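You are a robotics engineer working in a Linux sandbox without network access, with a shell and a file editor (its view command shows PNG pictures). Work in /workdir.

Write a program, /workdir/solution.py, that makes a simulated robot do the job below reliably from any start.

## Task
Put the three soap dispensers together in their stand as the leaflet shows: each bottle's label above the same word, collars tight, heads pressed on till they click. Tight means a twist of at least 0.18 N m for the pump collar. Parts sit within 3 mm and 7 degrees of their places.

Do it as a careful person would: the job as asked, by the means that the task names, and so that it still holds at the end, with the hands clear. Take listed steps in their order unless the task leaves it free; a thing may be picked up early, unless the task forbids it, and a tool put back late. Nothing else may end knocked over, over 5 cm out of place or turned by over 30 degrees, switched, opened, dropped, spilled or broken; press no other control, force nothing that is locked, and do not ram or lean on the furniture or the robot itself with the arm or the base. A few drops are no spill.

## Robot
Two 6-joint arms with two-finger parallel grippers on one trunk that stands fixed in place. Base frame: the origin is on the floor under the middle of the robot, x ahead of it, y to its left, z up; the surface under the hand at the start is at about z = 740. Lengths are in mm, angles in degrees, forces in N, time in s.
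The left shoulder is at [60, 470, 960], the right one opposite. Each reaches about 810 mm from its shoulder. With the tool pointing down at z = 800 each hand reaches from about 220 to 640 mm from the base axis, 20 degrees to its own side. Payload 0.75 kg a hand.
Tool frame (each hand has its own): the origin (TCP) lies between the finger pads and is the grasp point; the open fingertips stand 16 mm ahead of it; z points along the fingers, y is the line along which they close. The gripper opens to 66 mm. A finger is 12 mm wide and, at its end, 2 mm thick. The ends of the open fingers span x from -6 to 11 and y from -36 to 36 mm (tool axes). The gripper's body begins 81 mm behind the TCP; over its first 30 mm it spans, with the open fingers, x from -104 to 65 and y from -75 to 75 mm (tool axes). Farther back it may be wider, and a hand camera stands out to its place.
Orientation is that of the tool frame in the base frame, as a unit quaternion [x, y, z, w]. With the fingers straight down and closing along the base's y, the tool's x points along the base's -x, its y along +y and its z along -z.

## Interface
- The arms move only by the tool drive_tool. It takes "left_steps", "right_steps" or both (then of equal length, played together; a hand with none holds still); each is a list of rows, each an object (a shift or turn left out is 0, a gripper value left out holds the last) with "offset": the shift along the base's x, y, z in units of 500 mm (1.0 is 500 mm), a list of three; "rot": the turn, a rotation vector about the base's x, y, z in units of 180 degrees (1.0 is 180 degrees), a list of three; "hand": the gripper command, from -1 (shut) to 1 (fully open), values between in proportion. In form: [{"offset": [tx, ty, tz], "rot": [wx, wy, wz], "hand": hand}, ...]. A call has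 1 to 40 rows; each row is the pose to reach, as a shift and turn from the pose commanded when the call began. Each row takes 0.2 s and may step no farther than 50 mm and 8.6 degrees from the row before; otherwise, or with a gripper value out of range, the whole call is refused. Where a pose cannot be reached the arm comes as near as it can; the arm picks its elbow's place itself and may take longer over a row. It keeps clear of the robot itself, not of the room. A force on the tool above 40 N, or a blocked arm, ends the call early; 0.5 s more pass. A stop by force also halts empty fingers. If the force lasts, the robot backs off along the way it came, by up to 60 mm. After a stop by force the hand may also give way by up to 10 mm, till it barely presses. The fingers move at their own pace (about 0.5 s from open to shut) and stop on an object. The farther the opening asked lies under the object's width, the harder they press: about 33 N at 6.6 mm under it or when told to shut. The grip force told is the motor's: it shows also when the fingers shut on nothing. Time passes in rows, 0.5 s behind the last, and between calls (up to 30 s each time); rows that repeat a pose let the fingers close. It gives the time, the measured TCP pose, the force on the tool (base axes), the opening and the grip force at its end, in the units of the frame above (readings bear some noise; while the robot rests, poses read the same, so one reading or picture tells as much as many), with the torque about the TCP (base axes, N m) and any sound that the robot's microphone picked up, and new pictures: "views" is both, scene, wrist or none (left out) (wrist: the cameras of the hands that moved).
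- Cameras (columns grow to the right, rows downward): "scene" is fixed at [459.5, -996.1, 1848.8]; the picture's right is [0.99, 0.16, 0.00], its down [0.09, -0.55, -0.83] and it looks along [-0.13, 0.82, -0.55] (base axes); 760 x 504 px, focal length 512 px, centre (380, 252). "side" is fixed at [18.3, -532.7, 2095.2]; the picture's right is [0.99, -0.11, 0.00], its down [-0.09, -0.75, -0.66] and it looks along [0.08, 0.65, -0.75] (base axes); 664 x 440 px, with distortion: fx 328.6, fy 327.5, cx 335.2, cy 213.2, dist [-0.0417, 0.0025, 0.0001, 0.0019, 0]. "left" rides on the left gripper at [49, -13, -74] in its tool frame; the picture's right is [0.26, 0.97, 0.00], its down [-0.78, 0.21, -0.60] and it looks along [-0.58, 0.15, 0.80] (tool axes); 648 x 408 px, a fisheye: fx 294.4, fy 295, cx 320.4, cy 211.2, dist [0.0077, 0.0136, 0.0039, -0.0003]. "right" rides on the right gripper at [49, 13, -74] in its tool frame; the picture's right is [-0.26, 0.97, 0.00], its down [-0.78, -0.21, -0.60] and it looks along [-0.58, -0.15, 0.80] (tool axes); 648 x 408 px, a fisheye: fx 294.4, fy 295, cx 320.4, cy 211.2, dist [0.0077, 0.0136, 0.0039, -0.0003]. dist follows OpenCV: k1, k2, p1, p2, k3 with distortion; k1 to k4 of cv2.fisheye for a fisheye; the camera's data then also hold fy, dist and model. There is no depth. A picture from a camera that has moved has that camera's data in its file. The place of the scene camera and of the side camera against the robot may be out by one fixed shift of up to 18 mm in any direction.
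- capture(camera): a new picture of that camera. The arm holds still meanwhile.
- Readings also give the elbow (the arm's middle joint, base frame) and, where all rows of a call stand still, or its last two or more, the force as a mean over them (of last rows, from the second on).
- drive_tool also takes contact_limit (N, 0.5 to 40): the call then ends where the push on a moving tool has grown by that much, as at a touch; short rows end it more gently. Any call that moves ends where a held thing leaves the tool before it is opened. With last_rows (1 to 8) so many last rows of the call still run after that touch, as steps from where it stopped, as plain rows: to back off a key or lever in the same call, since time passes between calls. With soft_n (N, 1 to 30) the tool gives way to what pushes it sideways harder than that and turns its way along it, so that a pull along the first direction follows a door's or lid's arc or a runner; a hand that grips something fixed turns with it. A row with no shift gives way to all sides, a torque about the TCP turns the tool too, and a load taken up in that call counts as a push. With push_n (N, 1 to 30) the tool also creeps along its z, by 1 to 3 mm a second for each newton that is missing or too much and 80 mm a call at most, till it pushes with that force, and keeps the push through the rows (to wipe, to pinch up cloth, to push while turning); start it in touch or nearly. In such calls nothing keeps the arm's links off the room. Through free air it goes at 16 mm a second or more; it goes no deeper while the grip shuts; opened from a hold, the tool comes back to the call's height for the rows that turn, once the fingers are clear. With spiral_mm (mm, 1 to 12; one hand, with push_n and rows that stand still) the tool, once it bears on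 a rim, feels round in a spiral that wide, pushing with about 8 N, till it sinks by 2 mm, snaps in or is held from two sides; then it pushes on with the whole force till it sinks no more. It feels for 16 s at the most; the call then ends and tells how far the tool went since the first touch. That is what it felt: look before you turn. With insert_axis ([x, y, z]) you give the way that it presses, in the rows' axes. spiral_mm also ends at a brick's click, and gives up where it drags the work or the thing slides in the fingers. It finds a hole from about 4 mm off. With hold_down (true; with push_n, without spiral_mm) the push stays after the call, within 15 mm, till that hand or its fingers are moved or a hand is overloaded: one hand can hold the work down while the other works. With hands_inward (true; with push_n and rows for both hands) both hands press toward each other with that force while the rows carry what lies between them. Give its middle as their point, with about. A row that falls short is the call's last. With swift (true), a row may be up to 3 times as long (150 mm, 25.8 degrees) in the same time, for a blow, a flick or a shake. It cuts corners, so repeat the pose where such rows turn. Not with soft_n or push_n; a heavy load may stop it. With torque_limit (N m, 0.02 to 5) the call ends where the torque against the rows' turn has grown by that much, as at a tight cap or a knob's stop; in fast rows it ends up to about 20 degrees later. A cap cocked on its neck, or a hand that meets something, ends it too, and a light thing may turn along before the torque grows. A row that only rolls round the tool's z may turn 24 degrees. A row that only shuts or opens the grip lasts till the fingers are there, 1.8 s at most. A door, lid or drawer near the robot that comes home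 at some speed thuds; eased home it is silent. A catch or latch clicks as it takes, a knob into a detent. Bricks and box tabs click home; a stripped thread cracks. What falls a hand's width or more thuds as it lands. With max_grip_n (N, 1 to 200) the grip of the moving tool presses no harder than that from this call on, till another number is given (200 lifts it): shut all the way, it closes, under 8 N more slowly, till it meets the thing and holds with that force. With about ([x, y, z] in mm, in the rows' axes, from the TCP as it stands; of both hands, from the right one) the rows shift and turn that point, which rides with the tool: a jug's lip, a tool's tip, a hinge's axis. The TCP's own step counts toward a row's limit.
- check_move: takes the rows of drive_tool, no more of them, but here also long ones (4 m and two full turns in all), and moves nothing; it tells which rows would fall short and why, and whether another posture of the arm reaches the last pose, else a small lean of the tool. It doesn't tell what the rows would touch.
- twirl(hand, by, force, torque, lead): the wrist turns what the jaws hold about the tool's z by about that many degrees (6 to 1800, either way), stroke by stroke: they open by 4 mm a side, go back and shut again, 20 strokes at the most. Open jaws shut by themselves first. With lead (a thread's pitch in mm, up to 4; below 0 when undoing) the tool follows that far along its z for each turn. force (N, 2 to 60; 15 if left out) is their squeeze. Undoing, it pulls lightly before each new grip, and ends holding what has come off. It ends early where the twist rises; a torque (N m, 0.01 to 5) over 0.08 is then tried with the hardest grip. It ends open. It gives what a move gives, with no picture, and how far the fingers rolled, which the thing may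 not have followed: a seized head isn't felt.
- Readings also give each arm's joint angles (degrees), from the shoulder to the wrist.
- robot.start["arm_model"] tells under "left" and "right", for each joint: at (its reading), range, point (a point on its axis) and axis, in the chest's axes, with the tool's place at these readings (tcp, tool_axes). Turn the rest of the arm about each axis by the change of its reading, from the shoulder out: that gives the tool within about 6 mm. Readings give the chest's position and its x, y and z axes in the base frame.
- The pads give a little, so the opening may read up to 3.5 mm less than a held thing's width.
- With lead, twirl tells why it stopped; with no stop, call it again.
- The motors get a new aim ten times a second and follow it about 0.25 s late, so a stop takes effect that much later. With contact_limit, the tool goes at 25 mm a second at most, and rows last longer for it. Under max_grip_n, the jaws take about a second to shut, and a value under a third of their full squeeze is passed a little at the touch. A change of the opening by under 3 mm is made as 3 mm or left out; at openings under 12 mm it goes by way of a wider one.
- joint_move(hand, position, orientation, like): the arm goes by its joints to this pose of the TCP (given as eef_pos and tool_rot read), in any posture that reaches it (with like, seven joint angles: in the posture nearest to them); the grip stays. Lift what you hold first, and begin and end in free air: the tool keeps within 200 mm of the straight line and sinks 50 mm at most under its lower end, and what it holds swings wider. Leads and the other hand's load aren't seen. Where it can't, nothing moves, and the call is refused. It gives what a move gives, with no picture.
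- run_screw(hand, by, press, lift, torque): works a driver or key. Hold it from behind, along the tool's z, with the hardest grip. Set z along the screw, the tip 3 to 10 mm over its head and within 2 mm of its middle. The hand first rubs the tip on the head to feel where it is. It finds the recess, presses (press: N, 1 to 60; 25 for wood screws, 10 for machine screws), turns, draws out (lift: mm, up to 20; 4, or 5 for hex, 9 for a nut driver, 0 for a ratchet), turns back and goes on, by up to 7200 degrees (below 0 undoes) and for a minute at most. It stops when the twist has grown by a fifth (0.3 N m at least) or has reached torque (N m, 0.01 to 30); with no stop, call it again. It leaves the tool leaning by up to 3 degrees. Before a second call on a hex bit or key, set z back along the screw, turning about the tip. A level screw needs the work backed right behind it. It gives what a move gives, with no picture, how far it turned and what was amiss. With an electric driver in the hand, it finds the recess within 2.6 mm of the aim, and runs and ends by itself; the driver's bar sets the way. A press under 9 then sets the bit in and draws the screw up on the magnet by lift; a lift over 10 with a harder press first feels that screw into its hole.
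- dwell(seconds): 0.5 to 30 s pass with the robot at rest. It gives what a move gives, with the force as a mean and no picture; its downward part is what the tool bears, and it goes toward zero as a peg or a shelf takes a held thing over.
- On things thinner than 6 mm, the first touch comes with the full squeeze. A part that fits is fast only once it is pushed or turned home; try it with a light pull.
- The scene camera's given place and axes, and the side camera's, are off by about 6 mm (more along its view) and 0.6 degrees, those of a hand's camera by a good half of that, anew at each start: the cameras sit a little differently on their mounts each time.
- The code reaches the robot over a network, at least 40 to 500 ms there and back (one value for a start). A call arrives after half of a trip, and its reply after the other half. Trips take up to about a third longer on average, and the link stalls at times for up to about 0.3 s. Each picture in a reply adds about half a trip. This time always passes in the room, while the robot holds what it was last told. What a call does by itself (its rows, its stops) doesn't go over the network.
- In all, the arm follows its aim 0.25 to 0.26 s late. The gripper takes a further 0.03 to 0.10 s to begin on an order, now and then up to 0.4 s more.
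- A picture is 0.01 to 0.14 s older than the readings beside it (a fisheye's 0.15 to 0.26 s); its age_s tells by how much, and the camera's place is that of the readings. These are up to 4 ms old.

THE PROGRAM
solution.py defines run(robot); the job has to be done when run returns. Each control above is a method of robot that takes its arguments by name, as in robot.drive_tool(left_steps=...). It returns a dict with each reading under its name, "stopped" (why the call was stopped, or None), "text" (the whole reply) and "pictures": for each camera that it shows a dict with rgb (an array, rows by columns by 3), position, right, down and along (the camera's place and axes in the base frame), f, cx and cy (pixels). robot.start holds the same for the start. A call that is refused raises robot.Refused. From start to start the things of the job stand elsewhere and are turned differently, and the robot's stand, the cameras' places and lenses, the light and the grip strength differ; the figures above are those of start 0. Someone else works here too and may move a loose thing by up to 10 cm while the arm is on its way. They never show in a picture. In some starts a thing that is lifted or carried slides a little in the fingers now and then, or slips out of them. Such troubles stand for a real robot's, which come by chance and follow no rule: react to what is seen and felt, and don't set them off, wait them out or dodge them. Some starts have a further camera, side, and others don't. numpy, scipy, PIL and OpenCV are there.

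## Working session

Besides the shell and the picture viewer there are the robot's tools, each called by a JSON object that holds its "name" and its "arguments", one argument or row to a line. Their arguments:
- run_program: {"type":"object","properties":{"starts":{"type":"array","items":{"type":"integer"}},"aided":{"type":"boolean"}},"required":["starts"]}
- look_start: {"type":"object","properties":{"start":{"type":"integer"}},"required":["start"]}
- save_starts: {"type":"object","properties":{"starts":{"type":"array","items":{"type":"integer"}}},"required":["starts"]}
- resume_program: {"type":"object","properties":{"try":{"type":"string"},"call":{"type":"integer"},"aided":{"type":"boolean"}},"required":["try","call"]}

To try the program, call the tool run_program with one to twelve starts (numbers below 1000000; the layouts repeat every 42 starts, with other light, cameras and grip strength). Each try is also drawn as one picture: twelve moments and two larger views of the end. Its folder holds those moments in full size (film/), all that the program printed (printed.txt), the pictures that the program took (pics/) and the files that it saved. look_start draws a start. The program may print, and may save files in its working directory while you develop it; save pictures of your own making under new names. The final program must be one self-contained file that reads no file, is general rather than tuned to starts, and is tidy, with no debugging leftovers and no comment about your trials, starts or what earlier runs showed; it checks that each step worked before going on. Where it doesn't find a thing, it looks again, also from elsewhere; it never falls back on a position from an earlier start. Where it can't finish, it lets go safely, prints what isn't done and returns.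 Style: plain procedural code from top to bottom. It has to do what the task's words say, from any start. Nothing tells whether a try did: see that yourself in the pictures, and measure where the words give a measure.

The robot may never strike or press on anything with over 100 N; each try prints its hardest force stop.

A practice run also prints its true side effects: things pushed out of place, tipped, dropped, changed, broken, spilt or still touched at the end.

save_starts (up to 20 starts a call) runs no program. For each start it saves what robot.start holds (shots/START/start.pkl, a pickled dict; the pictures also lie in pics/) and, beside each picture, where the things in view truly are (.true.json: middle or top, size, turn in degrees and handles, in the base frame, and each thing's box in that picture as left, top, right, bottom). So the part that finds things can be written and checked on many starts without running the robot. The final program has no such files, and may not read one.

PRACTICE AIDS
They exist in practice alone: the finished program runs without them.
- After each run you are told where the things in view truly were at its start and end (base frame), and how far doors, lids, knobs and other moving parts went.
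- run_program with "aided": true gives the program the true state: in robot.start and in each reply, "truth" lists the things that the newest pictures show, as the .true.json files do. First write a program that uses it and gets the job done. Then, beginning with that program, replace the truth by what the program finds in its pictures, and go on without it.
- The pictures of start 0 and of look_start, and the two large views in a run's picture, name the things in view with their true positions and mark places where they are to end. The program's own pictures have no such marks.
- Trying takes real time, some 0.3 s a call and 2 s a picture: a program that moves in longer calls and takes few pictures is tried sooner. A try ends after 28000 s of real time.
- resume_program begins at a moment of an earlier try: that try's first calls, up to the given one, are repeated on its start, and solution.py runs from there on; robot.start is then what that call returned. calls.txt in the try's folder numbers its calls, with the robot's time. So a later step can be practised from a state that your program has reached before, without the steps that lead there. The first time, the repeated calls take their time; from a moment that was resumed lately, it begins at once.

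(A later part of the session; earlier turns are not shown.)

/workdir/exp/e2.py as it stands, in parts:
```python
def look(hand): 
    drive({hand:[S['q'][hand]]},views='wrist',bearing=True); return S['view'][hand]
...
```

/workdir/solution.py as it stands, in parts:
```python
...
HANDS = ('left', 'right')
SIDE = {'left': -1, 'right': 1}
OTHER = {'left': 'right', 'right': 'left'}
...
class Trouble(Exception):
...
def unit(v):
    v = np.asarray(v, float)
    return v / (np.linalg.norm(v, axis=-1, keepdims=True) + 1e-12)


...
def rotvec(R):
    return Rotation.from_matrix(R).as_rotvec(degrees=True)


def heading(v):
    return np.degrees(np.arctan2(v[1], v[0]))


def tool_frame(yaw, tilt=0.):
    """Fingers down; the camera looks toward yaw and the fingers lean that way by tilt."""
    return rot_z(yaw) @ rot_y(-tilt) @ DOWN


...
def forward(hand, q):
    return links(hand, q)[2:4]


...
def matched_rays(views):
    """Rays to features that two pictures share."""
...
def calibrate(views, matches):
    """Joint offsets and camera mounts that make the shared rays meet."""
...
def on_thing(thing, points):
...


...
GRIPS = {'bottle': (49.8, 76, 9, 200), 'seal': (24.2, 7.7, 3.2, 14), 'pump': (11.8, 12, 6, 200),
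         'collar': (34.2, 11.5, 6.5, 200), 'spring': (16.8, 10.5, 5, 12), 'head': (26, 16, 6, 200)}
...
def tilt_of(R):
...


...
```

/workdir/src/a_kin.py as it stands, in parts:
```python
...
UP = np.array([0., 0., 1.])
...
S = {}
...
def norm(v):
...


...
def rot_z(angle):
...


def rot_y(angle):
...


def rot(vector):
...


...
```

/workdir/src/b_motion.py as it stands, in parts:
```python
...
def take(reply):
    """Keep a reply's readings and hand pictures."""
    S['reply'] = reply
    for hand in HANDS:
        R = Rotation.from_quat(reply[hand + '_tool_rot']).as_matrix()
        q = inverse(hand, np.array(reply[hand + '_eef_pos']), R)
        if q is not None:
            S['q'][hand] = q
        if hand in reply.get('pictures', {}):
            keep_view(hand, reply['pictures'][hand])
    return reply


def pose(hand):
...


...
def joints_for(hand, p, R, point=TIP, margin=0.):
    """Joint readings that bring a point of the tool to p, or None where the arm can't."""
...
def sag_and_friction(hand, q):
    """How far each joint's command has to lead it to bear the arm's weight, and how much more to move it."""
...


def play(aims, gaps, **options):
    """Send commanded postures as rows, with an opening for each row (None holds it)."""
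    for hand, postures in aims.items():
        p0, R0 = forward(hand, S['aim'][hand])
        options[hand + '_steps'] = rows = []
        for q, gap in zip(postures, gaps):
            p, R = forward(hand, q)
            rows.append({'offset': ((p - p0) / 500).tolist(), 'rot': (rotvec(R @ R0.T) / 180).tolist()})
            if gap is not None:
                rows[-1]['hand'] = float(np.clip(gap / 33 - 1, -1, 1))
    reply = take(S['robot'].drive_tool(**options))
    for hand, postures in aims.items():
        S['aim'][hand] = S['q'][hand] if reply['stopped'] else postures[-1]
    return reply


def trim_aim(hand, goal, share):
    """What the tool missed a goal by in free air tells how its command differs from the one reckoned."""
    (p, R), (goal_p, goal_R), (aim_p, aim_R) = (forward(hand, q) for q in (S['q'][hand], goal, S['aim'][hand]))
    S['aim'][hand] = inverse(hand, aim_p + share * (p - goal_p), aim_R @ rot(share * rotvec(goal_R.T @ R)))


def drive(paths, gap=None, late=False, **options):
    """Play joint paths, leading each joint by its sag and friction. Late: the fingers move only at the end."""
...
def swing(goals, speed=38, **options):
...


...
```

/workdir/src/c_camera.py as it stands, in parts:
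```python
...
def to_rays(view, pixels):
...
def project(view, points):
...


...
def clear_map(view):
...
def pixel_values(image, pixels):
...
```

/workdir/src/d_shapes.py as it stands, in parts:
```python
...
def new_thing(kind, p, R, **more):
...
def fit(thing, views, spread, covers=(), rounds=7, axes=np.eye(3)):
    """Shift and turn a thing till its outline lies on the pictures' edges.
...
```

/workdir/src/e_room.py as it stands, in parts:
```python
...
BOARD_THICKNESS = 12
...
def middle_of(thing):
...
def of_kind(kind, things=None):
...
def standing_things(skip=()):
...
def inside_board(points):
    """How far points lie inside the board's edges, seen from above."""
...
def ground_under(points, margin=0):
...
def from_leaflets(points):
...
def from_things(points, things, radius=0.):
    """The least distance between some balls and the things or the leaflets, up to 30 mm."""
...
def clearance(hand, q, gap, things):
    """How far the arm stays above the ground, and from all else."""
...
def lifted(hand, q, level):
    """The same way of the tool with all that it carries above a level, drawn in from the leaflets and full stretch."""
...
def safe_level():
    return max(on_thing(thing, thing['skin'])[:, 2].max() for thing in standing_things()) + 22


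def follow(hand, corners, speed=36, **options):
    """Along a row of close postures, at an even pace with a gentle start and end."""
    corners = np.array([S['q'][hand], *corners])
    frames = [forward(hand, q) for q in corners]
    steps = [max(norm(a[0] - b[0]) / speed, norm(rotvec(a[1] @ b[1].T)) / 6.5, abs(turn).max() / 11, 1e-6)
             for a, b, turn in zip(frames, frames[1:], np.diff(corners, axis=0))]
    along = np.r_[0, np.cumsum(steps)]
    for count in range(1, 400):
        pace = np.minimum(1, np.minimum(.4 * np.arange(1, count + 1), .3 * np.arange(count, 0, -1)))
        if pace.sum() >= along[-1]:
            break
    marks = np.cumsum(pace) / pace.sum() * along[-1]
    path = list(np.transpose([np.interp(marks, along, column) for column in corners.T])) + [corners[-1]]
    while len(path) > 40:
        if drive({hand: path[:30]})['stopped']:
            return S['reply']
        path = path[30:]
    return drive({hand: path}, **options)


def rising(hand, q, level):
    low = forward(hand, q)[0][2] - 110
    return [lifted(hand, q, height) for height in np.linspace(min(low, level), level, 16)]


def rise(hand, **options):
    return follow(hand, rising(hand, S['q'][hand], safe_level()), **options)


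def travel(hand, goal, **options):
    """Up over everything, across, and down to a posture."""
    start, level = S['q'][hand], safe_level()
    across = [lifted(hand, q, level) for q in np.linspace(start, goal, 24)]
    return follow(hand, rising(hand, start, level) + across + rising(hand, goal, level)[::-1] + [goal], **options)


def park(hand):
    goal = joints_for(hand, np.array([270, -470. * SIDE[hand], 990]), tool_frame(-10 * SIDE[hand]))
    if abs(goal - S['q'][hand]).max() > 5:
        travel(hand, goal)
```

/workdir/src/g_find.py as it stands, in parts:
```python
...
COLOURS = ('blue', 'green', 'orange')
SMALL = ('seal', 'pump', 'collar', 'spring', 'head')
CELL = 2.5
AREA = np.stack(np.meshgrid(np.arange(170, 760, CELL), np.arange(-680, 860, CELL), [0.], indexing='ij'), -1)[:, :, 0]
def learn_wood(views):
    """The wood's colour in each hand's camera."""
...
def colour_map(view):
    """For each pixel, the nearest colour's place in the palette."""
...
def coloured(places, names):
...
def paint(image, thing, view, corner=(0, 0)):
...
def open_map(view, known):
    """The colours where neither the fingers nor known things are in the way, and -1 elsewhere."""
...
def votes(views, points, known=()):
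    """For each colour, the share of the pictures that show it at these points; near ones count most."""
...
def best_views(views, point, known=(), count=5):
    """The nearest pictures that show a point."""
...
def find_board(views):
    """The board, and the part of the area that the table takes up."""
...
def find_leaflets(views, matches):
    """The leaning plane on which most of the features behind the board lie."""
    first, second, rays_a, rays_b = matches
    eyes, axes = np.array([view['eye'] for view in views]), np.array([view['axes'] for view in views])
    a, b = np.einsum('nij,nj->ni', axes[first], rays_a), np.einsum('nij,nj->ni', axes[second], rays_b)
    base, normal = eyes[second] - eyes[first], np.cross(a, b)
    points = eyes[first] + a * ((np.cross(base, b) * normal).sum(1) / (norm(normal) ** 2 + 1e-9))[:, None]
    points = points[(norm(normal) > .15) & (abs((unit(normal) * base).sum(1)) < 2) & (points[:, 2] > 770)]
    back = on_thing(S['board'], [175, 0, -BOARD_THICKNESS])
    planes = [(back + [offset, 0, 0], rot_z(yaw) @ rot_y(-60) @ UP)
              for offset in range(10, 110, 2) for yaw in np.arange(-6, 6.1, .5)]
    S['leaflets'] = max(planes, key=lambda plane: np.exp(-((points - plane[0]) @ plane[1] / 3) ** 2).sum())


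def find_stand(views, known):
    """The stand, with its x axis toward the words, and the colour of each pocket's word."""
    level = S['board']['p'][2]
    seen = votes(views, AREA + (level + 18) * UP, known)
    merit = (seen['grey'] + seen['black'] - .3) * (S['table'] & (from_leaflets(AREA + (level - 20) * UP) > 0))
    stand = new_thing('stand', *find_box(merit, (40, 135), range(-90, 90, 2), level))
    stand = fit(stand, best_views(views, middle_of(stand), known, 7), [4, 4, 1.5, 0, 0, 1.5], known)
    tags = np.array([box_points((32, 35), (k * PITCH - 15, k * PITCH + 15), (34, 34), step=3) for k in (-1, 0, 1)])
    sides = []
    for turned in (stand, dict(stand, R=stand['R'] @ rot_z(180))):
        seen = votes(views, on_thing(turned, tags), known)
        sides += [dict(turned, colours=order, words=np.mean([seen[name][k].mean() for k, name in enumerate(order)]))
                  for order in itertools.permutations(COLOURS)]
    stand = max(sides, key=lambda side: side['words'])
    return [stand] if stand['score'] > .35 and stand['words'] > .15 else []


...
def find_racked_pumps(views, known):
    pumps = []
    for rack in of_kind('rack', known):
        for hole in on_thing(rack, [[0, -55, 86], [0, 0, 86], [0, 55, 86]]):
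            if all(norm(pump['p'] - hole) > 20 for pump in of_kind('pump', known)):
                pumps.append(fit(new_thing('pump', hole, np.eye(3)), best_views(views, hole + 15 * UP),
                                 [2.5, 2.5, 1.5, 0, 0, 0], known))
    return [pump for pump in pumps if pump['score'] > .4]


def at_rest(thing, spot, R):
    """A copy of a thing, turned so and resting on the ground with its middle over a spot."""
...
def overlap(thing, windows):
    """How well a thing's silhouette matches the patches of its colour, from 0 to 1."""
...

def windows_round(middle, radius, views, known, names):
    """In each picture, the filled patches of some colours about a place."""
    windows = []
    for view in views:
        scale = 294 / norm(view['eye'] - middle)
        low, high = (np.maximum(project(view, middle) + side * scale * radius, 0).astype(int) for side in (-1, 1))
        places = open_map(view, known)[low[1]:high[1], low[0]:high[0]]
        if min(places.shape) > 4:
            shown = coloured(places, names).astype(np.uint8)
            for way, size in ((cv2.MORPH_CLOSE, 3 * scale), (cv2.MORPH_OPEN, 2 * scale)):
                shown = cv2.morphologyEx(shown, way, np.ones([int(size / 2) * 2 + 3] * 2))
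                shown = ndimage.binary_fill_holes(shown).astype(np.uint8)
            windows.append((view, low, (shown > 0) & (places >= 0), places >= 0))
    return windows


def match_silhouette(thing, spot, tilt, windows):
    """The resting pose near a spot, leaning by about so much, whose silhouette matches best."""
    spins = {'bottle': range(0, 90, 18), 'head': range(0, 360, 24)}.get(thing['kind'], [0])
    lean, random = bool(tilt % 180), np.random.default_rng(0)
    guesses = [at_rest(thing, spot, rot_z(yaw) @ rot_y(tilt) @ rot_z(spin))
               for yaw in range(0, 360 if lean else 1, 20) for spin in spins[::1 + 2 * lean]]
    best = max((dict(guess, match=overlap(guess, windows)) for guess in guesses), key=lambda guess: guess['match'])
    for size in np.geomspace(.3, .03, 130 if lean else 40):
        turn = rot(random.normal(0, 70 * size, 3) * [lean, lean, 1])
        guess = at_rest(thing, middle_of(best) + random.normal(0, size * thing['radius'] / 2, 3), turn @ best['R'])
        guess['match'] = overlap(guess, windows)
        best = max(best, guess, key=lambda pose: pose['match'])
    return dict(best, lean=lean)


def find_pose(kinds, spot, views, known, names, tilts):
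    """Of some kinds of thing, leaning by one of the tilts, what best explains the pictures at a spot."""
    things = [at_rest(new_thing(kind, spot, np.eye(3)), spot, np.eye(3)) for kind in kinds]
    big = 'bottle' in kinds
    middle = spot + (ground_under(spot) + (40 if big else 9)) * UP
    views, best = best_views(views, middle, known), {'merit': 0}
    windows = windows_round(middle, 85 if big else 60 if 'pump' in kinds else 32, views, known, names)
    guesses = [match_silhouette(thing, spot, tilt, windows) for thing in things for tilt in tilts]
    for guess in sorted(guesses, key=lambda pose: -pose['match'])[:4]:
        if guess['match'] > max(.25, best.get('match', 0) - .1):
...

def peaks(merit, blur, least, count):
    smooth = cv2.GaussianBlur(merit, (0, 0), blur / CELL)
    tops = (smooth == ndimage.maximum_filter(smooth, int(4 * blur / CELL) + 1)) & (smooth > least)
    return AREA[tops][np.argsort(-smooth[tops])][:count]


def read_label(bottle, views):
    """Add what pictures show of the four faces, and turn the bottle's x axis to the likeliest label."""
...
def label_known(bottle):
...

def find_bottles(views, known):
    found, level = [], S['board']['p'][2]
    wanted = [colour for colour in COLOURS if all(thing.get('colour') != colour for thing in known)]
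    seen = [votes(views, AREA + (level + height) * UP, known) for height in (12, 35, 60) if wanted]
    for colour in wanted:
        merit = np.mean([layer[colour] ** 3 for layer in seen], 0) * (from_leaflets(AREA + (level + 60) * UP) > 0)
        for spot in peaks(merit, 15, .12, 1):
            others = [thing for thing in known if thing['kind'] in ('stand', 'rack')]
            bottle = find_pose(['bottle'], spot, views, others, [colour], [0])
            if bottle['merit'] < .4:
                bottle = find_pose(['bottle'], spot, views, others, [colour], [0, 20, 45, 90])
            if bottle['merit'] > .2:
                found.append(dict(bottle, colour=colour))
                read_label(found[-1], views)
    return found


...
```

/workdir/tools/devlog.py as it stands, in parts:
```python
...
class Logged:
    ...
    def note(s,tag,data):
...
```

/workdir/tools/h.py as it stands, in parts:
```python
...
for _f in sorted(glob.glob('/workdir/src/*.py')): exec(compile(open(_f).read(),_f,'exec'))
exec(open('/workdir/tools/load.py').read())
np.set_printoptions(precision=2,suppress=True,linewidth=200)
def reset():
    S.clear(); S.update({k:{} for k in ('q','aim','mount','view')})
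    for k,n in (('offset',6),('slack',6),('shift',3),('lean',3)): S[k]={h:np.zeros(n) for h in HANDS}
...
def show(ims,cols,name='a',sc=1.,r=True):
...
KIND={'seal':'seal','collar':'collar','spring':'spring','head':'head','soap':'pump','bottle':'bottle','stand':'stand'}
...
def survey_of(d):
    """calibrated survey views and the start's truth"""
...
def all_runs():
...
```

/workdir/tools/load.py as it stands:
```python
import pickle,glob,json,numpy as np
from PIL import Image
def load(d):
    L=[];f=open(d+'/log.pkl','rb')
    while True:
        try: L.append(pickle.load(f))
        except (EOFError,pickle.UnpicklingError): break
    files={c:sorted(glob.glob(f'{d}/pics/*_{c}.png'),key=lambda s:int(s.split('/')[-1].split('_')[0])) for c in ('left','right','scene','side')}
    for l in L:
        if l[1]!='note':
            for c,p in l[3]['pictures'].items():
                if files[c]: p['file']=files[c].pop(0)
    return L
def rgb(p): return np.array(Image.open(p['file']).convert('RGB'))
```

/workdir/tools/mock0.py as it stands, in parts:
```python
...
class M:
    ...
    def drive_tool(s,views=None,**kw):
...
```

```bash
cd /workdir; git add -A src exp tools >/dev/null 2>&1; git commit -qm "before production flow" ; python - <<'EOF'
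import re
s=open('src/g_find.py').read()
s=s.replace('''    S['leaflets'] = max(planes, key=lambda plane: np.exp(-((points - plane[0]) @ plane[1] / 3) ** 2).sum())
''','''    S['leaflets'] = max(planes, key=lambda plane: np.exp(-((points - plane[0]) @ plane[1] / 3) ** 2).sum())
    S['table'] &= from_leaflets(AREA + back[2] * UP) > 3


def over_table(points):
    return pixel_values(S['table'], ((points - AREA[0, 0]) / CELL)[..., 1::-1])
''')
s=s.replace("* (S['table'] & (from_leaflets(AREA + (level - 20) * UP) > 0))","* S['table']")
a=s.index('def windows_round'); b=s.index('def peaks')
s=s[:a]+'''def windows_round(middle, radius, views, known, names):
    """In each picture, the filled patches of some colours about a place. Grey ones count only before the table."""
    windows = []
    for view in views:
        scale = 294 / norm(view['eye'] - middle)
        low, high = (np.maximum(project(view, middle) + side * scale * radius, 0).astype(int) for side in (-1, 1))
        places = open_map(view, known)[low[1]:high[1], low[0]:high[0]]
        if min(places.shape) > 4:
            open_ = places >= 0
            if 'grey' in names:
                rays = to_rays(view, np.indices(places.shape)[::-1].transpose(1, 2, 0) + low) @ view['axes'].T
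                drop = view['eye'][2] - S['board']['p'][2] + BOARD_THICKNESS
                open_ &= over_table(view['eye'] + rays * drop / np.maximum(-rays[..., 2:], .01))
            shown = (coloured(places, names) & open_).astype(np.uint8)
            for way, size in ((cv2.MORPH_CLOSE, 3 * scale), (cv2.MORPH_OPEN, 2 * scale)):
                shown = cv2.morphologyEx(shown, way, np.ones([int(size / 2) * 2 + 3] * 2))
                shown = ndimage.binary_fill_holes(shown).astype(np.uint8)
            windows.append((view, low, (shown > 0) & open_, open_))
    return windows


def match_silhouette(thing, spot, tilt, windows):
    """Resting poses near a spot, leaning by about so much, whose silhouettes match: one for either way round."""
    spins = {'bottle': range(0, 90, 18), 'head': range(0, 360, 24)}.get(thing['kind'], [0])
    lean, random = bool(tilt % 180), np.random.default_rng(0)
    guesses = [at_rest(thing, spot, rot_z(yaw) @ rot_y(tilt) @ rot_z(spin))
               for yaw in range(0, 360 if lean else 1, 20) for spin in spins[::1 + 2 * lean]]
    poses = []
    for _ in range(1 + lean):
        best = max((dict(guess, match=overlap(guess, windows)) for guess in guesses), key=lambda guess: guess['match'])
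        for size in np.geomspace(.3, .03, 110 if lean else 40):
            turn = rot(random.normal(0, 70 * size, 3) * [lean, lean, 1])
            guess = at_rest(thing, middle_of(best) + random.normal(0, size * thing['radius'] / 2, 3), turn @ best['R'])
            guess['match'] = overlap(guess, windows)
            best = max(best, guess, key=lambda pose: pose['match'])
        poses.append(dict(best, lean=lean))
        axis, middle = best['R'][:, 2], middle_of(best)
        guesses = [at_rest(thing, middle + shift * axis, rot(180 * about) @ best['R'])
                   for shift in np.linspace(-.3, .3, 5) * thing['radius'] for about in (UP, best['R'][:, 0])]
    return poses


def darkness(thing, views):
    """The share of black in a thing's silhouette."""
    places = [colour_map(view)[paint(np.zeros_like(clear_map(view)), thing, view) & clear_map(view) > 0] for view in views]
    return coloured(np.concatenate([[0], *places]), ['black']).mean()


def find_pose(kinds, spot, views, known, names, tilts):
    """Of some kinds of thing, leaning by one of the tilts, what best explains the pictures at a spot."""
    things = [at_rest(new_thing(kind, spot, np.eye(3)), spot, np.eye(3)) for kind in kinds]
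    big = 'bottle' in kinds
    middle = spot + (ground_under(spot) + (40 if big else 9)) * UP
    views, best = best_views(views, middle, known), {'merit': 0}
    windows = windows_round(middle, 85 if big else 60 if 'pump' in kinds else 32, views, known, names)
    guesses = [pose for thing in things for tilt in tilts for pose in match_silhouette(thing, spot, tilt, windows)]
    for guess in sorted(guesses, key=lambda pose: -pose['match'])[:6]:
        if guess['match'] > max(.25, best.get('match', 0) - .1):
            lean, turns = guess['lean'], guess['lean'] or guess['kind'] in ('bottle', 'head')
            guess = fit(guess, views, [2.5 + big, 2.5 + big, 1.5 + lean, 5 * lean, 5 * lean, 4 * turns], known)
            guess['merit'] = guess['score'] * (guess['match'] + overlap(guess, windows)) / 2 - .02 * lean
            guess['dark'] = darkness(guess, views)
            best = max(best, dict(guess, views=views), key=lambda pose: pose['merit'])
    return best


'''+s[b:]
a=s.index('def find_bottles')
s=s[:a]+'''def bottle_spots(views, known):
    """For each missing bottle, where its colour shows most."""
    level = S['board']['p'][2]
    wanted = [colour for colour in COLOURS if all(thing.get('colour') != colour for thing in known)]
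    seen = [votes(views, AREA + (level + height) * UP, known) for height in (12, 35, 60) if wanted]
    in_front = from_leaflets(AREA + (level + 60) * UP) > 0
    return [(spot, colour) for colour in wanted
            for spot in peaks(np.mean([layer[colour] ** 3 for layer in seen], 0) * in_front, 15, .1, 1)[0]]


def small_spots(views, known):
    """Where small parts may lie, the plainest first, with their colours and kinds. Long streaks don't count."""
    inside, level, spots = inside_board(AREA), S['board']['p'][2], []
    high, low = (votes(views, AREA + (level + height) * UP, known) for height in (7, -5))
    high['grey'] += high['table'] * (inside > 8)
    high['red'] *= 1.5
    for names, kinds in ((('red',), ['seal']), (('grey', 'black'), ['collar', 'head', 'spring', 'pump'])):
        merit = np.maximum(sum(high[name] for name in names) * (inside > -12), sum(low[name] for name in names) * (inside < 3))
        merit = (merit ** 2 - ndimage.median_filter(merit, (1, 41)) ** 2) * S['table']
        spots += [(height, spot, names + ('table',) * int(len(names) > 1 and inside_board(spot) > 35), kinds)
                  for spot, height in zip(*peaks(merit, 5.5, .05, 5 * len(kinds)))]
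    return sorted(spots, key=lambda spot: -spot[0])
'''
s=s.replace('''    return AREA[tops][np.argsort(-smooth[tops])][:count]''','''    order = np.argsort(-smooth[tops])[:count]
    return AREA[tops][order], smooth[tops][order]''')
open('src/g_find.py','w').write(s)
EOF
cat > tools/t7.py <<'EOF'
exec(open('/workdir/tools/h.py').read())
D=all_runs(); ks=[int(a) for a in sys.argv[1:]] or sorted(D)
def kind_of(t): return [v for n,v in KIND.items() if n in t['name']][0]
for k in ks:
    d=D[k][-1]; V,T=survey_of(d); S['wood']={}; learn_wood(V)
    S.update(pickle.load(open(d+'/room.pkl','rb'))); S['table']&=from_leaflets(AREA+(S['board']['p'][2]-12)*UP)>3
    sc=pickle.load(open('/tmp/scene%d.pkl'%k,'rb')); known=[t for t in sc['things'] if t['kind'] in('stand','rack','bottle','pump')]
    T=[t for t in T if 'leaflet' not in t['name'] and 'board' not in t['name']]
    t0=time.process_time(); spots=small_spots(V,known); t1=time.process_time(); out=[]
    for h,spot,names,kinds in spots:
        u=min(T,key=lambda t:norm((t['centre']-spot)[:2])); tr=kind_of(u)[:3]+('%d'%u['tilt'] if u['tilt'] else '') if norm((u['centre']-spot)[:2])<22 else '(%d,%d)'%tuple(spot[:2])
        if from_things(spot[None]+(ground_under(spot)+7)*UP,known)<4: continue
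        p=find_pose([x for x in kinds if x!='pump'],spot,V,known,names,[0])
        out.append('%s:h%d %s m%d d%d'%(tr,100*h,p.get('kind','--')[:3],100*p['merit'],100*p.get('dark',0)))
    print(k,'%.0f %.0fs'%(t1-t0,time.process_time()-t1),' | '.join(out),flush=True)
EOF
(python tools/t7.py 0 3 5 17 18 > /tmp/o1 2>&1 &  python tools/t7.py 24 32 37 8 29 > /tmp/o2 2>&1; wait); cat /tmp/o1 /tmp/o2
```

```text
0 4 12s sea:h160 sea m59 d0 | sea:h153 sea m60 d0 | sea:h145 sea m61 d0 | col:h77 col m48 d6 | (355,97):h75 hea m53 d69 | col:h70 col m45 d7 | hea:h66 hea m52 d59 | (315,165):h65 col m41 d7 | spr:h65 spr m36 d9 | spr:h64 spr m32 d8 | hea:h64 hea m44 d59 | (605,325):h52 spr m13 d53 | spr:h50 spr m26 d10 | (585,-240):h22 -- m0 d0 | (510,640):h19 -- m0 d0 | (442,640):h17 -- m0 d0 | (275,-240):h17 -- m0 d0 | (537,640):h16 -- m0 d0 | (465,640):h16 -- m0 d0 | (347,-242):h15 -- m0 d0 | (580,640):h15 -- m0 d0 | (562,640):h14 -- m0 d0 | (327,-242):h14 -- m0 d0
3 3 12s sea:h140 sea m59 d1 | sea:h139 sea m60 d0 | sea:h139 sea m62 d0 | hea:h76 hea m44 d70 | hea:h74 hea m46 d59 | col:h71 col m50 d7 | col:h67 col m47 d8 | (310,-390):h67 hea m47 d65 | spr:h50 spr m24 d14 | spr:h47 spr m38 d5 | spr:h34 spr m34 d8 | col29:h32 col m12 d2 | col29:h31 col m13 d2 | (577,-460):h21 -- m0 d0 | (600,-460):h21 -- m0 d0 | (432,-632):h19 hea m5 d1 | (492,420):h16 -- m0 d0 | (412,422):h16 -- m0 d0 | (285,422):h15 -- m0 d0 | (525,-460):h14 -- m0 d0 | (382,422):h14 -- m0 d0 | (567,420):h14 -- m0 d0 | (510,420):h14 -- m0 d0
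5 3 11s sea:h151 sea m64 d0 | sea:h134 sea m63 d0 | sea:h126 sea m60 d0 | (427,-272):h78 hea m51 d64 | hea:h69 hea m49 d67 | col:h68 col m46 d4 | (382,-190):h64 col m53 d5 | col:h57 col m46 d4 | spr:h54 spr m34 d2 | hea:h38 hea m45 d57 | (465,370):h30 col m5 d1 | spr:h30 spr m36 d9 | (260,372):h28 hea m3 d4 | (537,365):h21 -- m0 d0 | (517,-517):h18 -- m0 d0 | (585,362):h18 -- m0 d0 | (560,365):h17 -- m0 d0 | (545,-517):h17 -- m0 d0 | (405,-517):h16 -- m0 d0 | (362,367):h16 -- m0 d0 | (562,-517):h16 -- m0 d0 | (582,60):h16 -- m0 d0 | (430,-517):h16 -- m0 d0
17 3 11s sea:h143 sea m59 d0 | sea:h142 sea m61 d0 | sea:h138 sea m61 d0 | col:h69 col m45 d5 | (255,-325):h69 hea m37 d61 | hea:h67 hea m47 d67 | col34:h63 col m24 d4 | (305,317):h59 col m47 d2 | (615,-290):h43 hea m20 d54 | spr:h35 spr m27 d4 | spr:h33 spr m24 d5 | spr:h22 spr m19 d1 | (572,-477):h19 -- m0 d0 | (215,385):h16 hea m5 d5 | (540,-480):h16 -- m0 d0 | (520,-480):h15 -- m0 d0 | (452,400):h14 -- m0 d0 | (452,-482):h14 -- m0 d0 | (215,140):h14 -- m0 d0 | (575,215):h13 -- m0 d0 | (360,-485):h13 -- m0 d0 | (472,-480):h13 -- m0 d0 | (245,-482):h13 -- m0 d0
18 2 7s sea:h152 sea m59 d0 | sea:h147 sea m56 d0 | sea:h115 sea m58 d2 | hea80:h78 hea m28 d55 | (355,35):h77 hea m50 d65 | col:h75 col m45 d5 | (325,227):h72 col m46 d6 | (460,-312):h70 hea m30 d52 | spr:h67 spr m38 d15 | spr:h53 spr m29 d9 | col:h50 spr m15 d10 | spr:h43 spr m39 d4 | (585,-262):h22 -- m0 d0 | (607,-262):h20 -- m0 d0 | (510,-262):h17 -- m0 d0 | (392,620):h17 -- m0 d0 | (487,-262):h15 -- m0 d0 | (532,-262):h15 -- m0 d0 | (417,620):h15 -- m0 d0 | sea:h14 -- m0 d0 | (352,620):h14 -- m0 d0 | (557,617):h13 -- m0 d0 | (617,617):h13 -- m0 d0
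24 3 10s sea:h134 sea m61 d0 | sea:h133 sea m62 d0 | sea:h120 sea m60 d0 | hea:h73 hea m51 d74 | hea180:h72 hea m34 d81 | hea:h71 hea m53 d74 | col:h71 col m45 d6 | col:h68 col m44 d5 | spr180:h64 spr m45 d6 | spr:h60 spr m44 d13 | (337,610):h55 col m51 d3 | spr:h45 spr m35 d2 | (615,697):h16 -- m0 d0 | (410,-182):h15 -- m0 d0 | (332,700):h15 -- m0 d0 | (467,-182):h15 -- m0 d0 | (617,395):h15 -- m0 d0 | (602,-180):h14 -- m0 d0 | (567,-180):h14 -- m0 d0 | (377,700):h14 -- m0 d0 | (390,-182):h14 -- m0 d0 | (445,-182):h14 -- m0 d0 | (445,697):h13 -- m0 d0
32 3 12s sea:h152 sea m62 d0 | sea:h136 sea m60 d0 | sea:h130 sea m59 d2 | col:h76 col m45 d7 | hea:h74 hea m51 d76 | col:h73 col m52 d6 | (297,297):h72 col m47 d6 | (405,-202):h71 hea m47 d68 | hea:h69 hea m40 d53 | spr90:h47 spr m19 d8 | spr:h37 spr m35 d7 | spr180:h27 spr m32 d0 | (590,-275):h17 -- m0 d0 | (550,-275):h17 -- m0 d0 | (505,-275):h17 -- m0 d0 | (625,-275):h16 -- m0 d0 | (527,-275):h16 -- m0 d0 | (422,605):h15 -- m0 d0 | (277,187):h14 hea m6 d3 | (460,-275):h14 -- m0 d0 | (392,-275):h13 -- m0 d0 | (295,-275):h12 -- m0 d0 | (367,-275):h12 -- m0 d0
Traceback (most recent call last):
  File "/workdir/tools/t7.py", line 6, in <module>
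    S.update(pickle.load(open(d+'/room.pkl','rb'))); S['table']&=from_leaflets(AREA+(S['board']['p'][2]-12)*UP)>3
                         ~~~~^^^^^^^^^^^^^^^^^^^^
FileNotFoundError: [Errno 2] No such file or directory: '/workdir/runs/008_start37/room.pkl'bash: git: command not found
```

```bash
cd /workdir; cp -r src src_old2; python - <<'EOF'
s=open('src/g_find.py').read()
s=s.replace('''        merit = (merit ** 2 - ndimage.median_filter(merit, (1, 41)) ** 2) * S['table']
''','''        streaks = np.maximum(ndimage.median_filter(merit, (1, 41)), ndimage.median_filter(merit, (61, 1)))
        merit = (merit ** 2 - streaks ** 2) * S['table']
''')
s=s.replace('''            guess['dark'] = darkness(guess, views)
            best = max(best, dict(guess, views=views), key=lambda pose: pose['merit'])
    return best
''','''            if big or (darkness(guess, views) > .3) == (guess['kind'] == 'head'):
                best = max(best, dict(guess, views=views), key=lambda pose: pose['merit'])
    return best
''')
s=s.replace('''    guesses = [pose for thing in things for tilt in tilts for pose in match_silhouette(thing, spot, tilt, windows)]
''','''    guesses = [pose for thing in things for tilt in tilts if thing['kind'] != 'spring' or tilt <= 90
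               for pose in match_silhouette(thing, spot, tilt, windows)]
''')
s=s.replace("    return [pump for pump in pumps if pump['score'] > .4]","    return [pump for pump in pumps if pump['score'] > .4][:3 - len(of_kind('pump', known))]")
open('src/g_find.py','w').write(s)

s=open('src/e_room.py').read()
a=s.index('def follow')
s=s[:a]+'''def follow(hand, corners, speed=36, **options):
    """Along a row of close postures, at an even pace with a gentle start and end."""
    corners = np.array([S['q'][hand], *corners])
    frames = [forward(hand, q) for q in corners]
    steps = [max(norm(a[0] - b[0]) / speed, norm(rotvec(a[1] @ b[1].T)) / 6.5, abs(turn).max() / 11, 1e-6)
             for a, b, turn in zip(frames, frames[1:], np.diff(corners, axis=0))]
    along = np.r_[0, np.cumsum(steps)]
    for count in range(1, 400):
        pace = np.minimum(1, np.minimum(.4 * np.arange(1, count + 1), .3 * np.arange(count, 0, -1)))
        if pace.sum() >= along[-1]:
            break
    marks = np.cumsum(pace) / pace.sum() * along[-1]
    path = list(np.transpose([np.interp(marks, along, column) for column in corners.T])) + [corners[-1]]
    while len(path) > 40:
        unhindered(drive({hand: path[:30]}))
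        path = path[30:]
    unhindered(drive({hand: path}, **options))


def rising(hand, q, level):
    low = forward(hand, q)[0][2] - 110
    return [lifted(hand, q, height) for height in np.linspace(min(low, level), level, 16)]


def rise(hand, **options):
    follow(hand, rising(hand, S['q'][hand], safe_level()), **options)


def cross(hand, goal, **options):
    """Up over everything, across, and down to a posture."""
    start, level = S['q'][hand], safe_level()
    across = [lifted(hand, q, level) for q in np.linspace(start, goal, 24)]
    follow(hand, rising(hand, start, level) + across + rising(hand, goal, level)[::-1] + [goal], **options)


def parking(hand):
    return joints_for(hand, np.array([270, -470. * SIDE[hand], 990]), tool_frame(-10 * SIDE[hand]))


def is_parked(hand):
    return abs(parking(hand) - S['q'][hand]).max() < 5


def park(hand):
    if not is_parked(hand):
        cross(hand, parking(hand))


def travel(hand, goal, **options):
    if goal is None:
        raise Trouble('the %s arm does not reach there' % hand)
    park(OTHER[hand])
    cross(hand, goal, **options)
'''
s=s.replace('''    return max(on_thing(thing, thing['skin'])[:, 2].max() for thing in standing_things()) + 22''','''    tops = [on_thing(thing, thing['skin'])[:, 2].max() for thing in standing_things()]
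    return max(tops + [S['board']['p'][2] + 118]) + 22''')
open('src/e_room.py','w').write(s)

s=open('src/b_motion.py').read()
s=s.replace('''    reply = take(S['robot'].drive_tool(**options))
    for hand, postures in aims.items():
        S['aim'][hand] = S['q'][hand] if reply['stopped'] else postures[-1]
    return reply
''','''    try:
        reply = take(S['robot'].drive_tool(**options))
    except S['robot'].Refused as why:
        raise Trouble('a move was refused: %s' % why)
    for hand, postures in aims.items():
        S['aim'][hand] = S['q'][hand] if reply['stopped'] else postures[-1]
    return reply


def unhindered(reply):
    if reply['stopped']:
        raise Trouble('a move ended early: %s' % reply['stopped'])
''')
s=s.replace('''    S['reply'] = reply
''','''    S['reply'] = reply
    S['snaps'] += 'snap' in reply.get('text', '').partition('heard')[2]
''')
open('src/b_motion.py','w').write(s)
EOF
cat > src/h_search.py <<'EOF'


# ---------------------------------------------------------------- looking round

# Places, yaws and tilts of the left and the right tool from which their cameras take in the whole table.
SURVEY = [((330, 230, 1000, -10, -5), (330, -160, 1000, 10, -5)), ((320, 430, 1000, 0, -5), (320, 0, 1000, 0, -5)),
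          ((340, 620, 1000, 15, 0), (430, -50, 990, 85, 5)), ((520, 660, 990, -60, 0), (480, -150, 990, 5, 10)),
          ((500, 520, 990, 85, -5), (480, -250, 990, 80, 0)), ((500, 420, 990, 0, 0), (470, -350, 990, 20, 0)),
          ((490, 300, 990, 80, 0), (330, -400, 1000, 0, -5)), ((480, 200, 990, -15, 10), (450, -280, 990, -75, 0)),
          ((430, 130, 990, -85, 0), (380, -330, 960, 30, 25)), ((330, 60, 1000, -10, 0), (400, -330, 960, -20, 20))]
# The nearest point, in tool axes, that the hand camera is aimed at, and the way to farther ones.
NEAR_SIGHT, FARTHER = np.array([-33., 0., 50.]), np.array([-.55, 0, .83])
SURE = {'bottle': .4, 'seal': .45, 'pump': 1, 'collar': .38, 'spring': .28, 'head': .42}


def survey():
    """Pictures of the whole table, each time from somewhat different poses."""
    views, turn = [], (0, -20, 20)[S['surveys'] % 3]
    for count, pair in enumerate(SURVEY, 1):
        goals = {hand: joints_for(hand, np.array(place[:3]), tool_frame(place[3] + turn, place[4]), np.zeros(3))
                 for hand, place in zip(HANDS, pair)}
        if all(q is not None for q in goals.values()) and not swing(goals, gap=66, views='wrist')['stopped']:
            views += S['view'].values()
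            for hand in HANDS if S['surveys'] == 0 else ():
                trim_aim(hand, goals[hand], 1 / count)
    S['surveys'] += 1
    return views


def look_round(point, count, far=0, shunned=()):
    """Pictures of a point from ways that differ from each other and from the shunned ones."""
    options, views, shunned, things = [], [], list(shunned), standing_things()
    lowest = 25 if len(of_kind('bottle')) == 3 else 125
    for hand, more, tilt, yaw in itertools.product(HANDS, (0, 40, 100), (0, -20, 20, 40), range(-180, 180, 30)):
        R, aim = tool_frame(yaw, tilt), NEAR_SIGHT + (far + more) * FARTHER
        q = joints_for(hand, point, R, aim, 4)
        if q is not None:
            options.append((hand, q, more, R @ (S['mount'][hand][0] - aim)))

    def cost(option):
        hand, q, more, sight = option
        likeness = max([unit(sight) @ way for way in shunned] + [.4])
        return more / 100 + abs(q - S['q'][hand]).max() / 300 + 3 * likeness + .3 * is_parked(hand)
    for _ in range(count):
        for hand, q, _, sight in sorted(options, key=cost):
            above, beside = clearance(hand, q, 66, things)
            line = np.linspace(point + unit(sight) * (35 + far / 2), point + sight, 20)
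            if above > lowest and beside > 15 and from_things(line, things) > 0:
                travel(hand, q, gap=66, views='wrist')
                views.append(S['view'][hand])
                shunned.append(unit(sight))
                break
    return views


def forget(thing):
    S['things'][:] = [other for other in S['things'] if other is not thing]


def add_bottle(spot, colour, views):
    fixed = of_kind('stand') + of_kind('rack')
    bottle = find_pose(['bottle'], spot, views, fixed, [colour], [0])
    if bottle['merit'] < SURE['bottle']:
        bottle = find_pose(['bottle'], spot, views, fixed, [colour], [0, 20, 45, 90])
    if bottle['merit'] > .15:
        bottle.update(colour=colour, checked=bottle['merit'] > SURE['bottle'] and not bottle['lean'])
        read_label(bottle, views)
        S['things'].append(bottle)


def add_small_parts(views):
    """First those that show plainly, then others after a closer look."""
    spots, looks = small_spots(views, S['things']), 0
    for closely, (_, spot, names, kinds) in itertools.product((False, True), spots):
        kinds = [kind for kind in kinds if len(of_kind(kind)) < 3 and (closely or kind != 'pump')]
        middle = spot + (ground_under(spot) + 8) * UP
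        if kinds and looks < 6 and from_things(middle[None], S['things']) > 4:
            looks += closely
            part = find_pose(kinds, spot, views + look_round(middle, 2 * closely), S['things'], names,
                             [0, 25, 55, 90, 125, 180] if closely else [0, 180])
            if part['merit'] > (.2 if closely else SURE.get(part.get('kind'), 1)):
                S['things'].append(part)


def search(views):
    """Add to the known things those that the pictures show."""
    things = S['things']
    for spot, colour in bottle_spots(views, things):
        add_bottle(spot, colour, views)
    for kind, finder in (('stand', find_stand), ('rack', find_rack)):
        things += [] if of_kind(kind) else finder(views, things)
    things += find_racked_pumps(views, things)
    for bottle in [bottle for bottle in of_kind('bottle') if not bottle['checked']]:
        closer = look_round(middle_of(bottle), 2, 60)
        forget(bottle)
        add_bottle(middle_of(bottle) * [1, 1, 0], bottle['colour'], views + closer)
    for bottle in of_kind('bottle'):
        bottle['checked'] = True
    if any(len(of_kind(kind)) < 3 for kind in SMALL):
        add_small_parts(views)


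def all_known():
    return all(len(of_kind(kind)) == 3 for kind in GRIPS) and of_kind('stand') and of_kind('rack')


def search_table():
    for hand in HANDS:
        park(hand)
    search(survey())


def prepare(robot):
    """Calibrate the arms and cameras on a first survey, and find everything."""
    S.update(robot=robot, q={}, aim={}, mount={}, view={}, wood={}, things=[], held=dict.fromkeys(HANDS), failed=[],
             snaps=0, surveys=0)
    for name, size in (('offset', 6), ('shift', 3), ('lean', 3)):
        S[name] = {hand: np.zeros(size) for hand in HANDS}
    take(robot.start)
    for hand, q in S['q'].items():
        S['aim'][hand] = q + sag_and_friction(hand, q)[0]
    views = list(S['view'].values()) + survey()
    matches = matched_rays(views)
    calibrate(views, matches)
    learn_wood(views)
    find_board(views)
    find_leaflets(views, matches)
    search(views)
EOF
python - <<'EOF'
s=open('/workdir/src/h_search.py').read()
s=s.replace('''            looks += closely
            part = find_pose(kinds, spot, views + look_round(middle, 2 * closely), S['things'], names,
                             [0, 25, 55, 90, 125, 180] if closely else [0, 180])
''','''            looks += closely
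            closer, tilts = (look_round(middle, 2), [0, 25, 55, 90, 125, 180]) if closely else ([], [0, 180])
            part = find_pose(kinds, spot, views + closer, S['things'], names, tilts)
''')
open('/workdir/src/h_search.py','w').write(s)
EOF
cat > exp/dev.py <<'EOF'
KIND={'seal':'seal','collar':'collar','spring':'spring','head':'head','soap':'pump','bottle':'bottle','stand':'stand','board':'rack'}
def log(*a):
    with open('dev.txt','a') as f: print('%d %.0fs'%(S['robot'].n,S['reply']['clock']),*a,file=f)
def extra(o): return [l[:150] for l in o['text'].splitlines() if not l.startswith(('left_','right_','clock','chest','left joints','right joints','stops so far'))]
def bare(t): return {k:v for k,v in t.items() if k not in('views','on','shape','pieces','skin')}
def truth_of(t):
    c=[u for u in S['robot'].truth or [] if 'leaflet' not in u['name'] and [v for n,v in KIND.items() if n in u['name']][:1]==[t['kind']]]
    if not c: return None
    u=min(c,key=lambda u:norm(u['centre']-middle_of(t))); return 'T',[int(x) for x in u['centre'][:2]],u['yaw'],u['tilt'] or 0,u['foot_top_z']
def say(t): return '%s%s %s yaw %.0f tilt %.0f'%(t['kind'],t.get('colour','')[:1],t['p'].round(1),heading(t['R'][:,0]),tilt_of(t['R'])) if 'kind' in t else '-'
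def scene(tag): S['robot'].note(tag,dict({k:S[k] for k in ('offset','shift','lean','mount','board','leaflets','table','wood')},things=[bare(t) for t in S['things']]))
def traced(name,after=None,before=None):
    f=globals()[name]
    def g(*a,**k):
        if before: before(*a,**k)
        r=f(*a,**k)
        if after: after(r,*a,**k)
        return r
    globals()[name]=g
traced('find_pose',lambda r,kinds,spot,views,known,names,tilts:(log('pose',spot[:2],kinds,len(tilts),say(r),'merit %.2f score %.2f'%(r['merit'],r.get('score',0))),S['robot'].note('pose',(kinds,spot,names,tilts,bare(r),[bare(t) for t in known]))))
traced('look_round',lambda r,p,*a,**k:log('looked',p,[(v['hand'],int(norm(v['eye']-p))) for v in r]))
traced('play',lambda r,aims,gaps,**k:extra(r) and log('  !',extra(r)))
traced('search',lambda r,v:(log('searched',len(S['things']),'cpu %.0f'%_tm.process_time()),scene('scene')))
traced('find_leaflets',lambda r,*a:(scene('cal'),log('room cpu %.0f'%_tm.process_time())))
EOF
cat > exp/e6.py <<'EOF'
traced('trim_aim',before=lambda h,g,s:log('miss',h,forward(h,S['q'][h])[0]-forward(h,g)[0],S['q'][h]-g))
def run(robot):
    try:
        prepare(Logged(robot))
        for b in of_kind('bottle'):
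            log('label',say(b),b['label'])
            for _ in range(3):
                if label_known(b): break
                blank=[b['R']@rot_z(90*f)[:,0] for f in range(4) if b['label'][f]<-.1]+[UP]
                read_label(b,look_round(on_thing(b,[0,0,55]),1,70,blank)); log(' label',say(b),b['label'])
        scene('scene')
        for h in HANDS: park(h); log('parked',S['q'][h]-parking(h))
    except Trouble as e: print(e)
EOF
cat > tools/build.sh <<'EOF'
#!/bin/bash
# usage: build.sh expfile
cd /workdir; cat src/*.py tools/devlog.py exp/dev.py "$@" > solution.py; python -m py_compile solution.py && wc -l solution.py
EOF
sed -i "s/S.clear(); S.update({k:{} for k in ('q','aim','mount','view')})/S.clear(); S.update({k:{} for k in ('q','aim','mount','view')},snaps=0,held=dict.fromkeys(HANDS),failed=[])/" tools/h.py
tools/build.sh exp/e6.py; grep -h "heard" runs/013_start88/dev.txt | head -2; python - <<'EOF'
exec(open('/workdir/tools/load.py').read())
L=load('/workdir/runs/013_start88')
for l in L:
    if l[1]!='note' and 'heard' in l[3].get('text',''): print(repr(l[3]['text']))
print(L[0][3].keys())
EOF
```

```text
1348 solution.py
113 278s  press 12 [-0.82  0.62  2.  ] [-0.1, -0.2, 12.0] ['heard: snap'] ([524.0, 336.0], 85.0, 1, [896.0, 918.0])
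"clock: 277.5\nleft_eef_pos: [515.4, 337.9, 924.2]\nleft_tool_rot: [0.424, 0.904, 0.049, -0.022]\nleft_ft_force: [-0.1, -0.2, 12.0]\nleft_wrist_torque: [-0.31, -0.11, 0.05]\nleft_opening: 24.4\nleft_grip_force: 32.9\nleft_joint angles: [18.6, 27.2, 0.0, 77.6, -6.0, 77.2, -30.3]\nleft_elbow: [239.9, 409.0, 1199.0]\nright_eef_pos: [276.1, -464.7, 1008.9]\nright_tool_rot: [0.105, 0.994, 0.006, 0.022]\nright_ft_force: [-0.1, 0.2, -0.4]\nright_wrist_torque: [0.01, 0.03, 0.01]\nright_opening: 65.9\nright_grip_force: 0.0\nright_joint angles: [1.1, -28.2, 0.0, 126.7, 0.3, 79.0, 13.1]\nright_elbow: [-29.1, -472.0, 1253.1]\nleft joints allow a turn about the tool's z of: [140.0, -200.0]\nchest position: [-0.1, -0.2, 959.8]\nchest axes: [[1.0, 0.0, 0.0001], [0.0, 1.0, 0.0001], [-0.0001, -0.0001, 1.0]]\nheard: snap"
dict_keys(['stopped', 'text', 'clock', 'left_eef_pos', 'left_tool_rot', 'left_ft_force', 'left_wrist_torque', 'left_opening', 'left_grip_force', 'left_joint angles', 'left_elbow', 'right_eef_pos', 'right_tool_rot', 'right_ft_force', 'right_wrist_torque', 'right_opening', 'right_grip_force', 'right_joint angles', 'right_elbow', 'chest position', 'chest axes', 'truth', 'arm_model', 'pictures'])
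```

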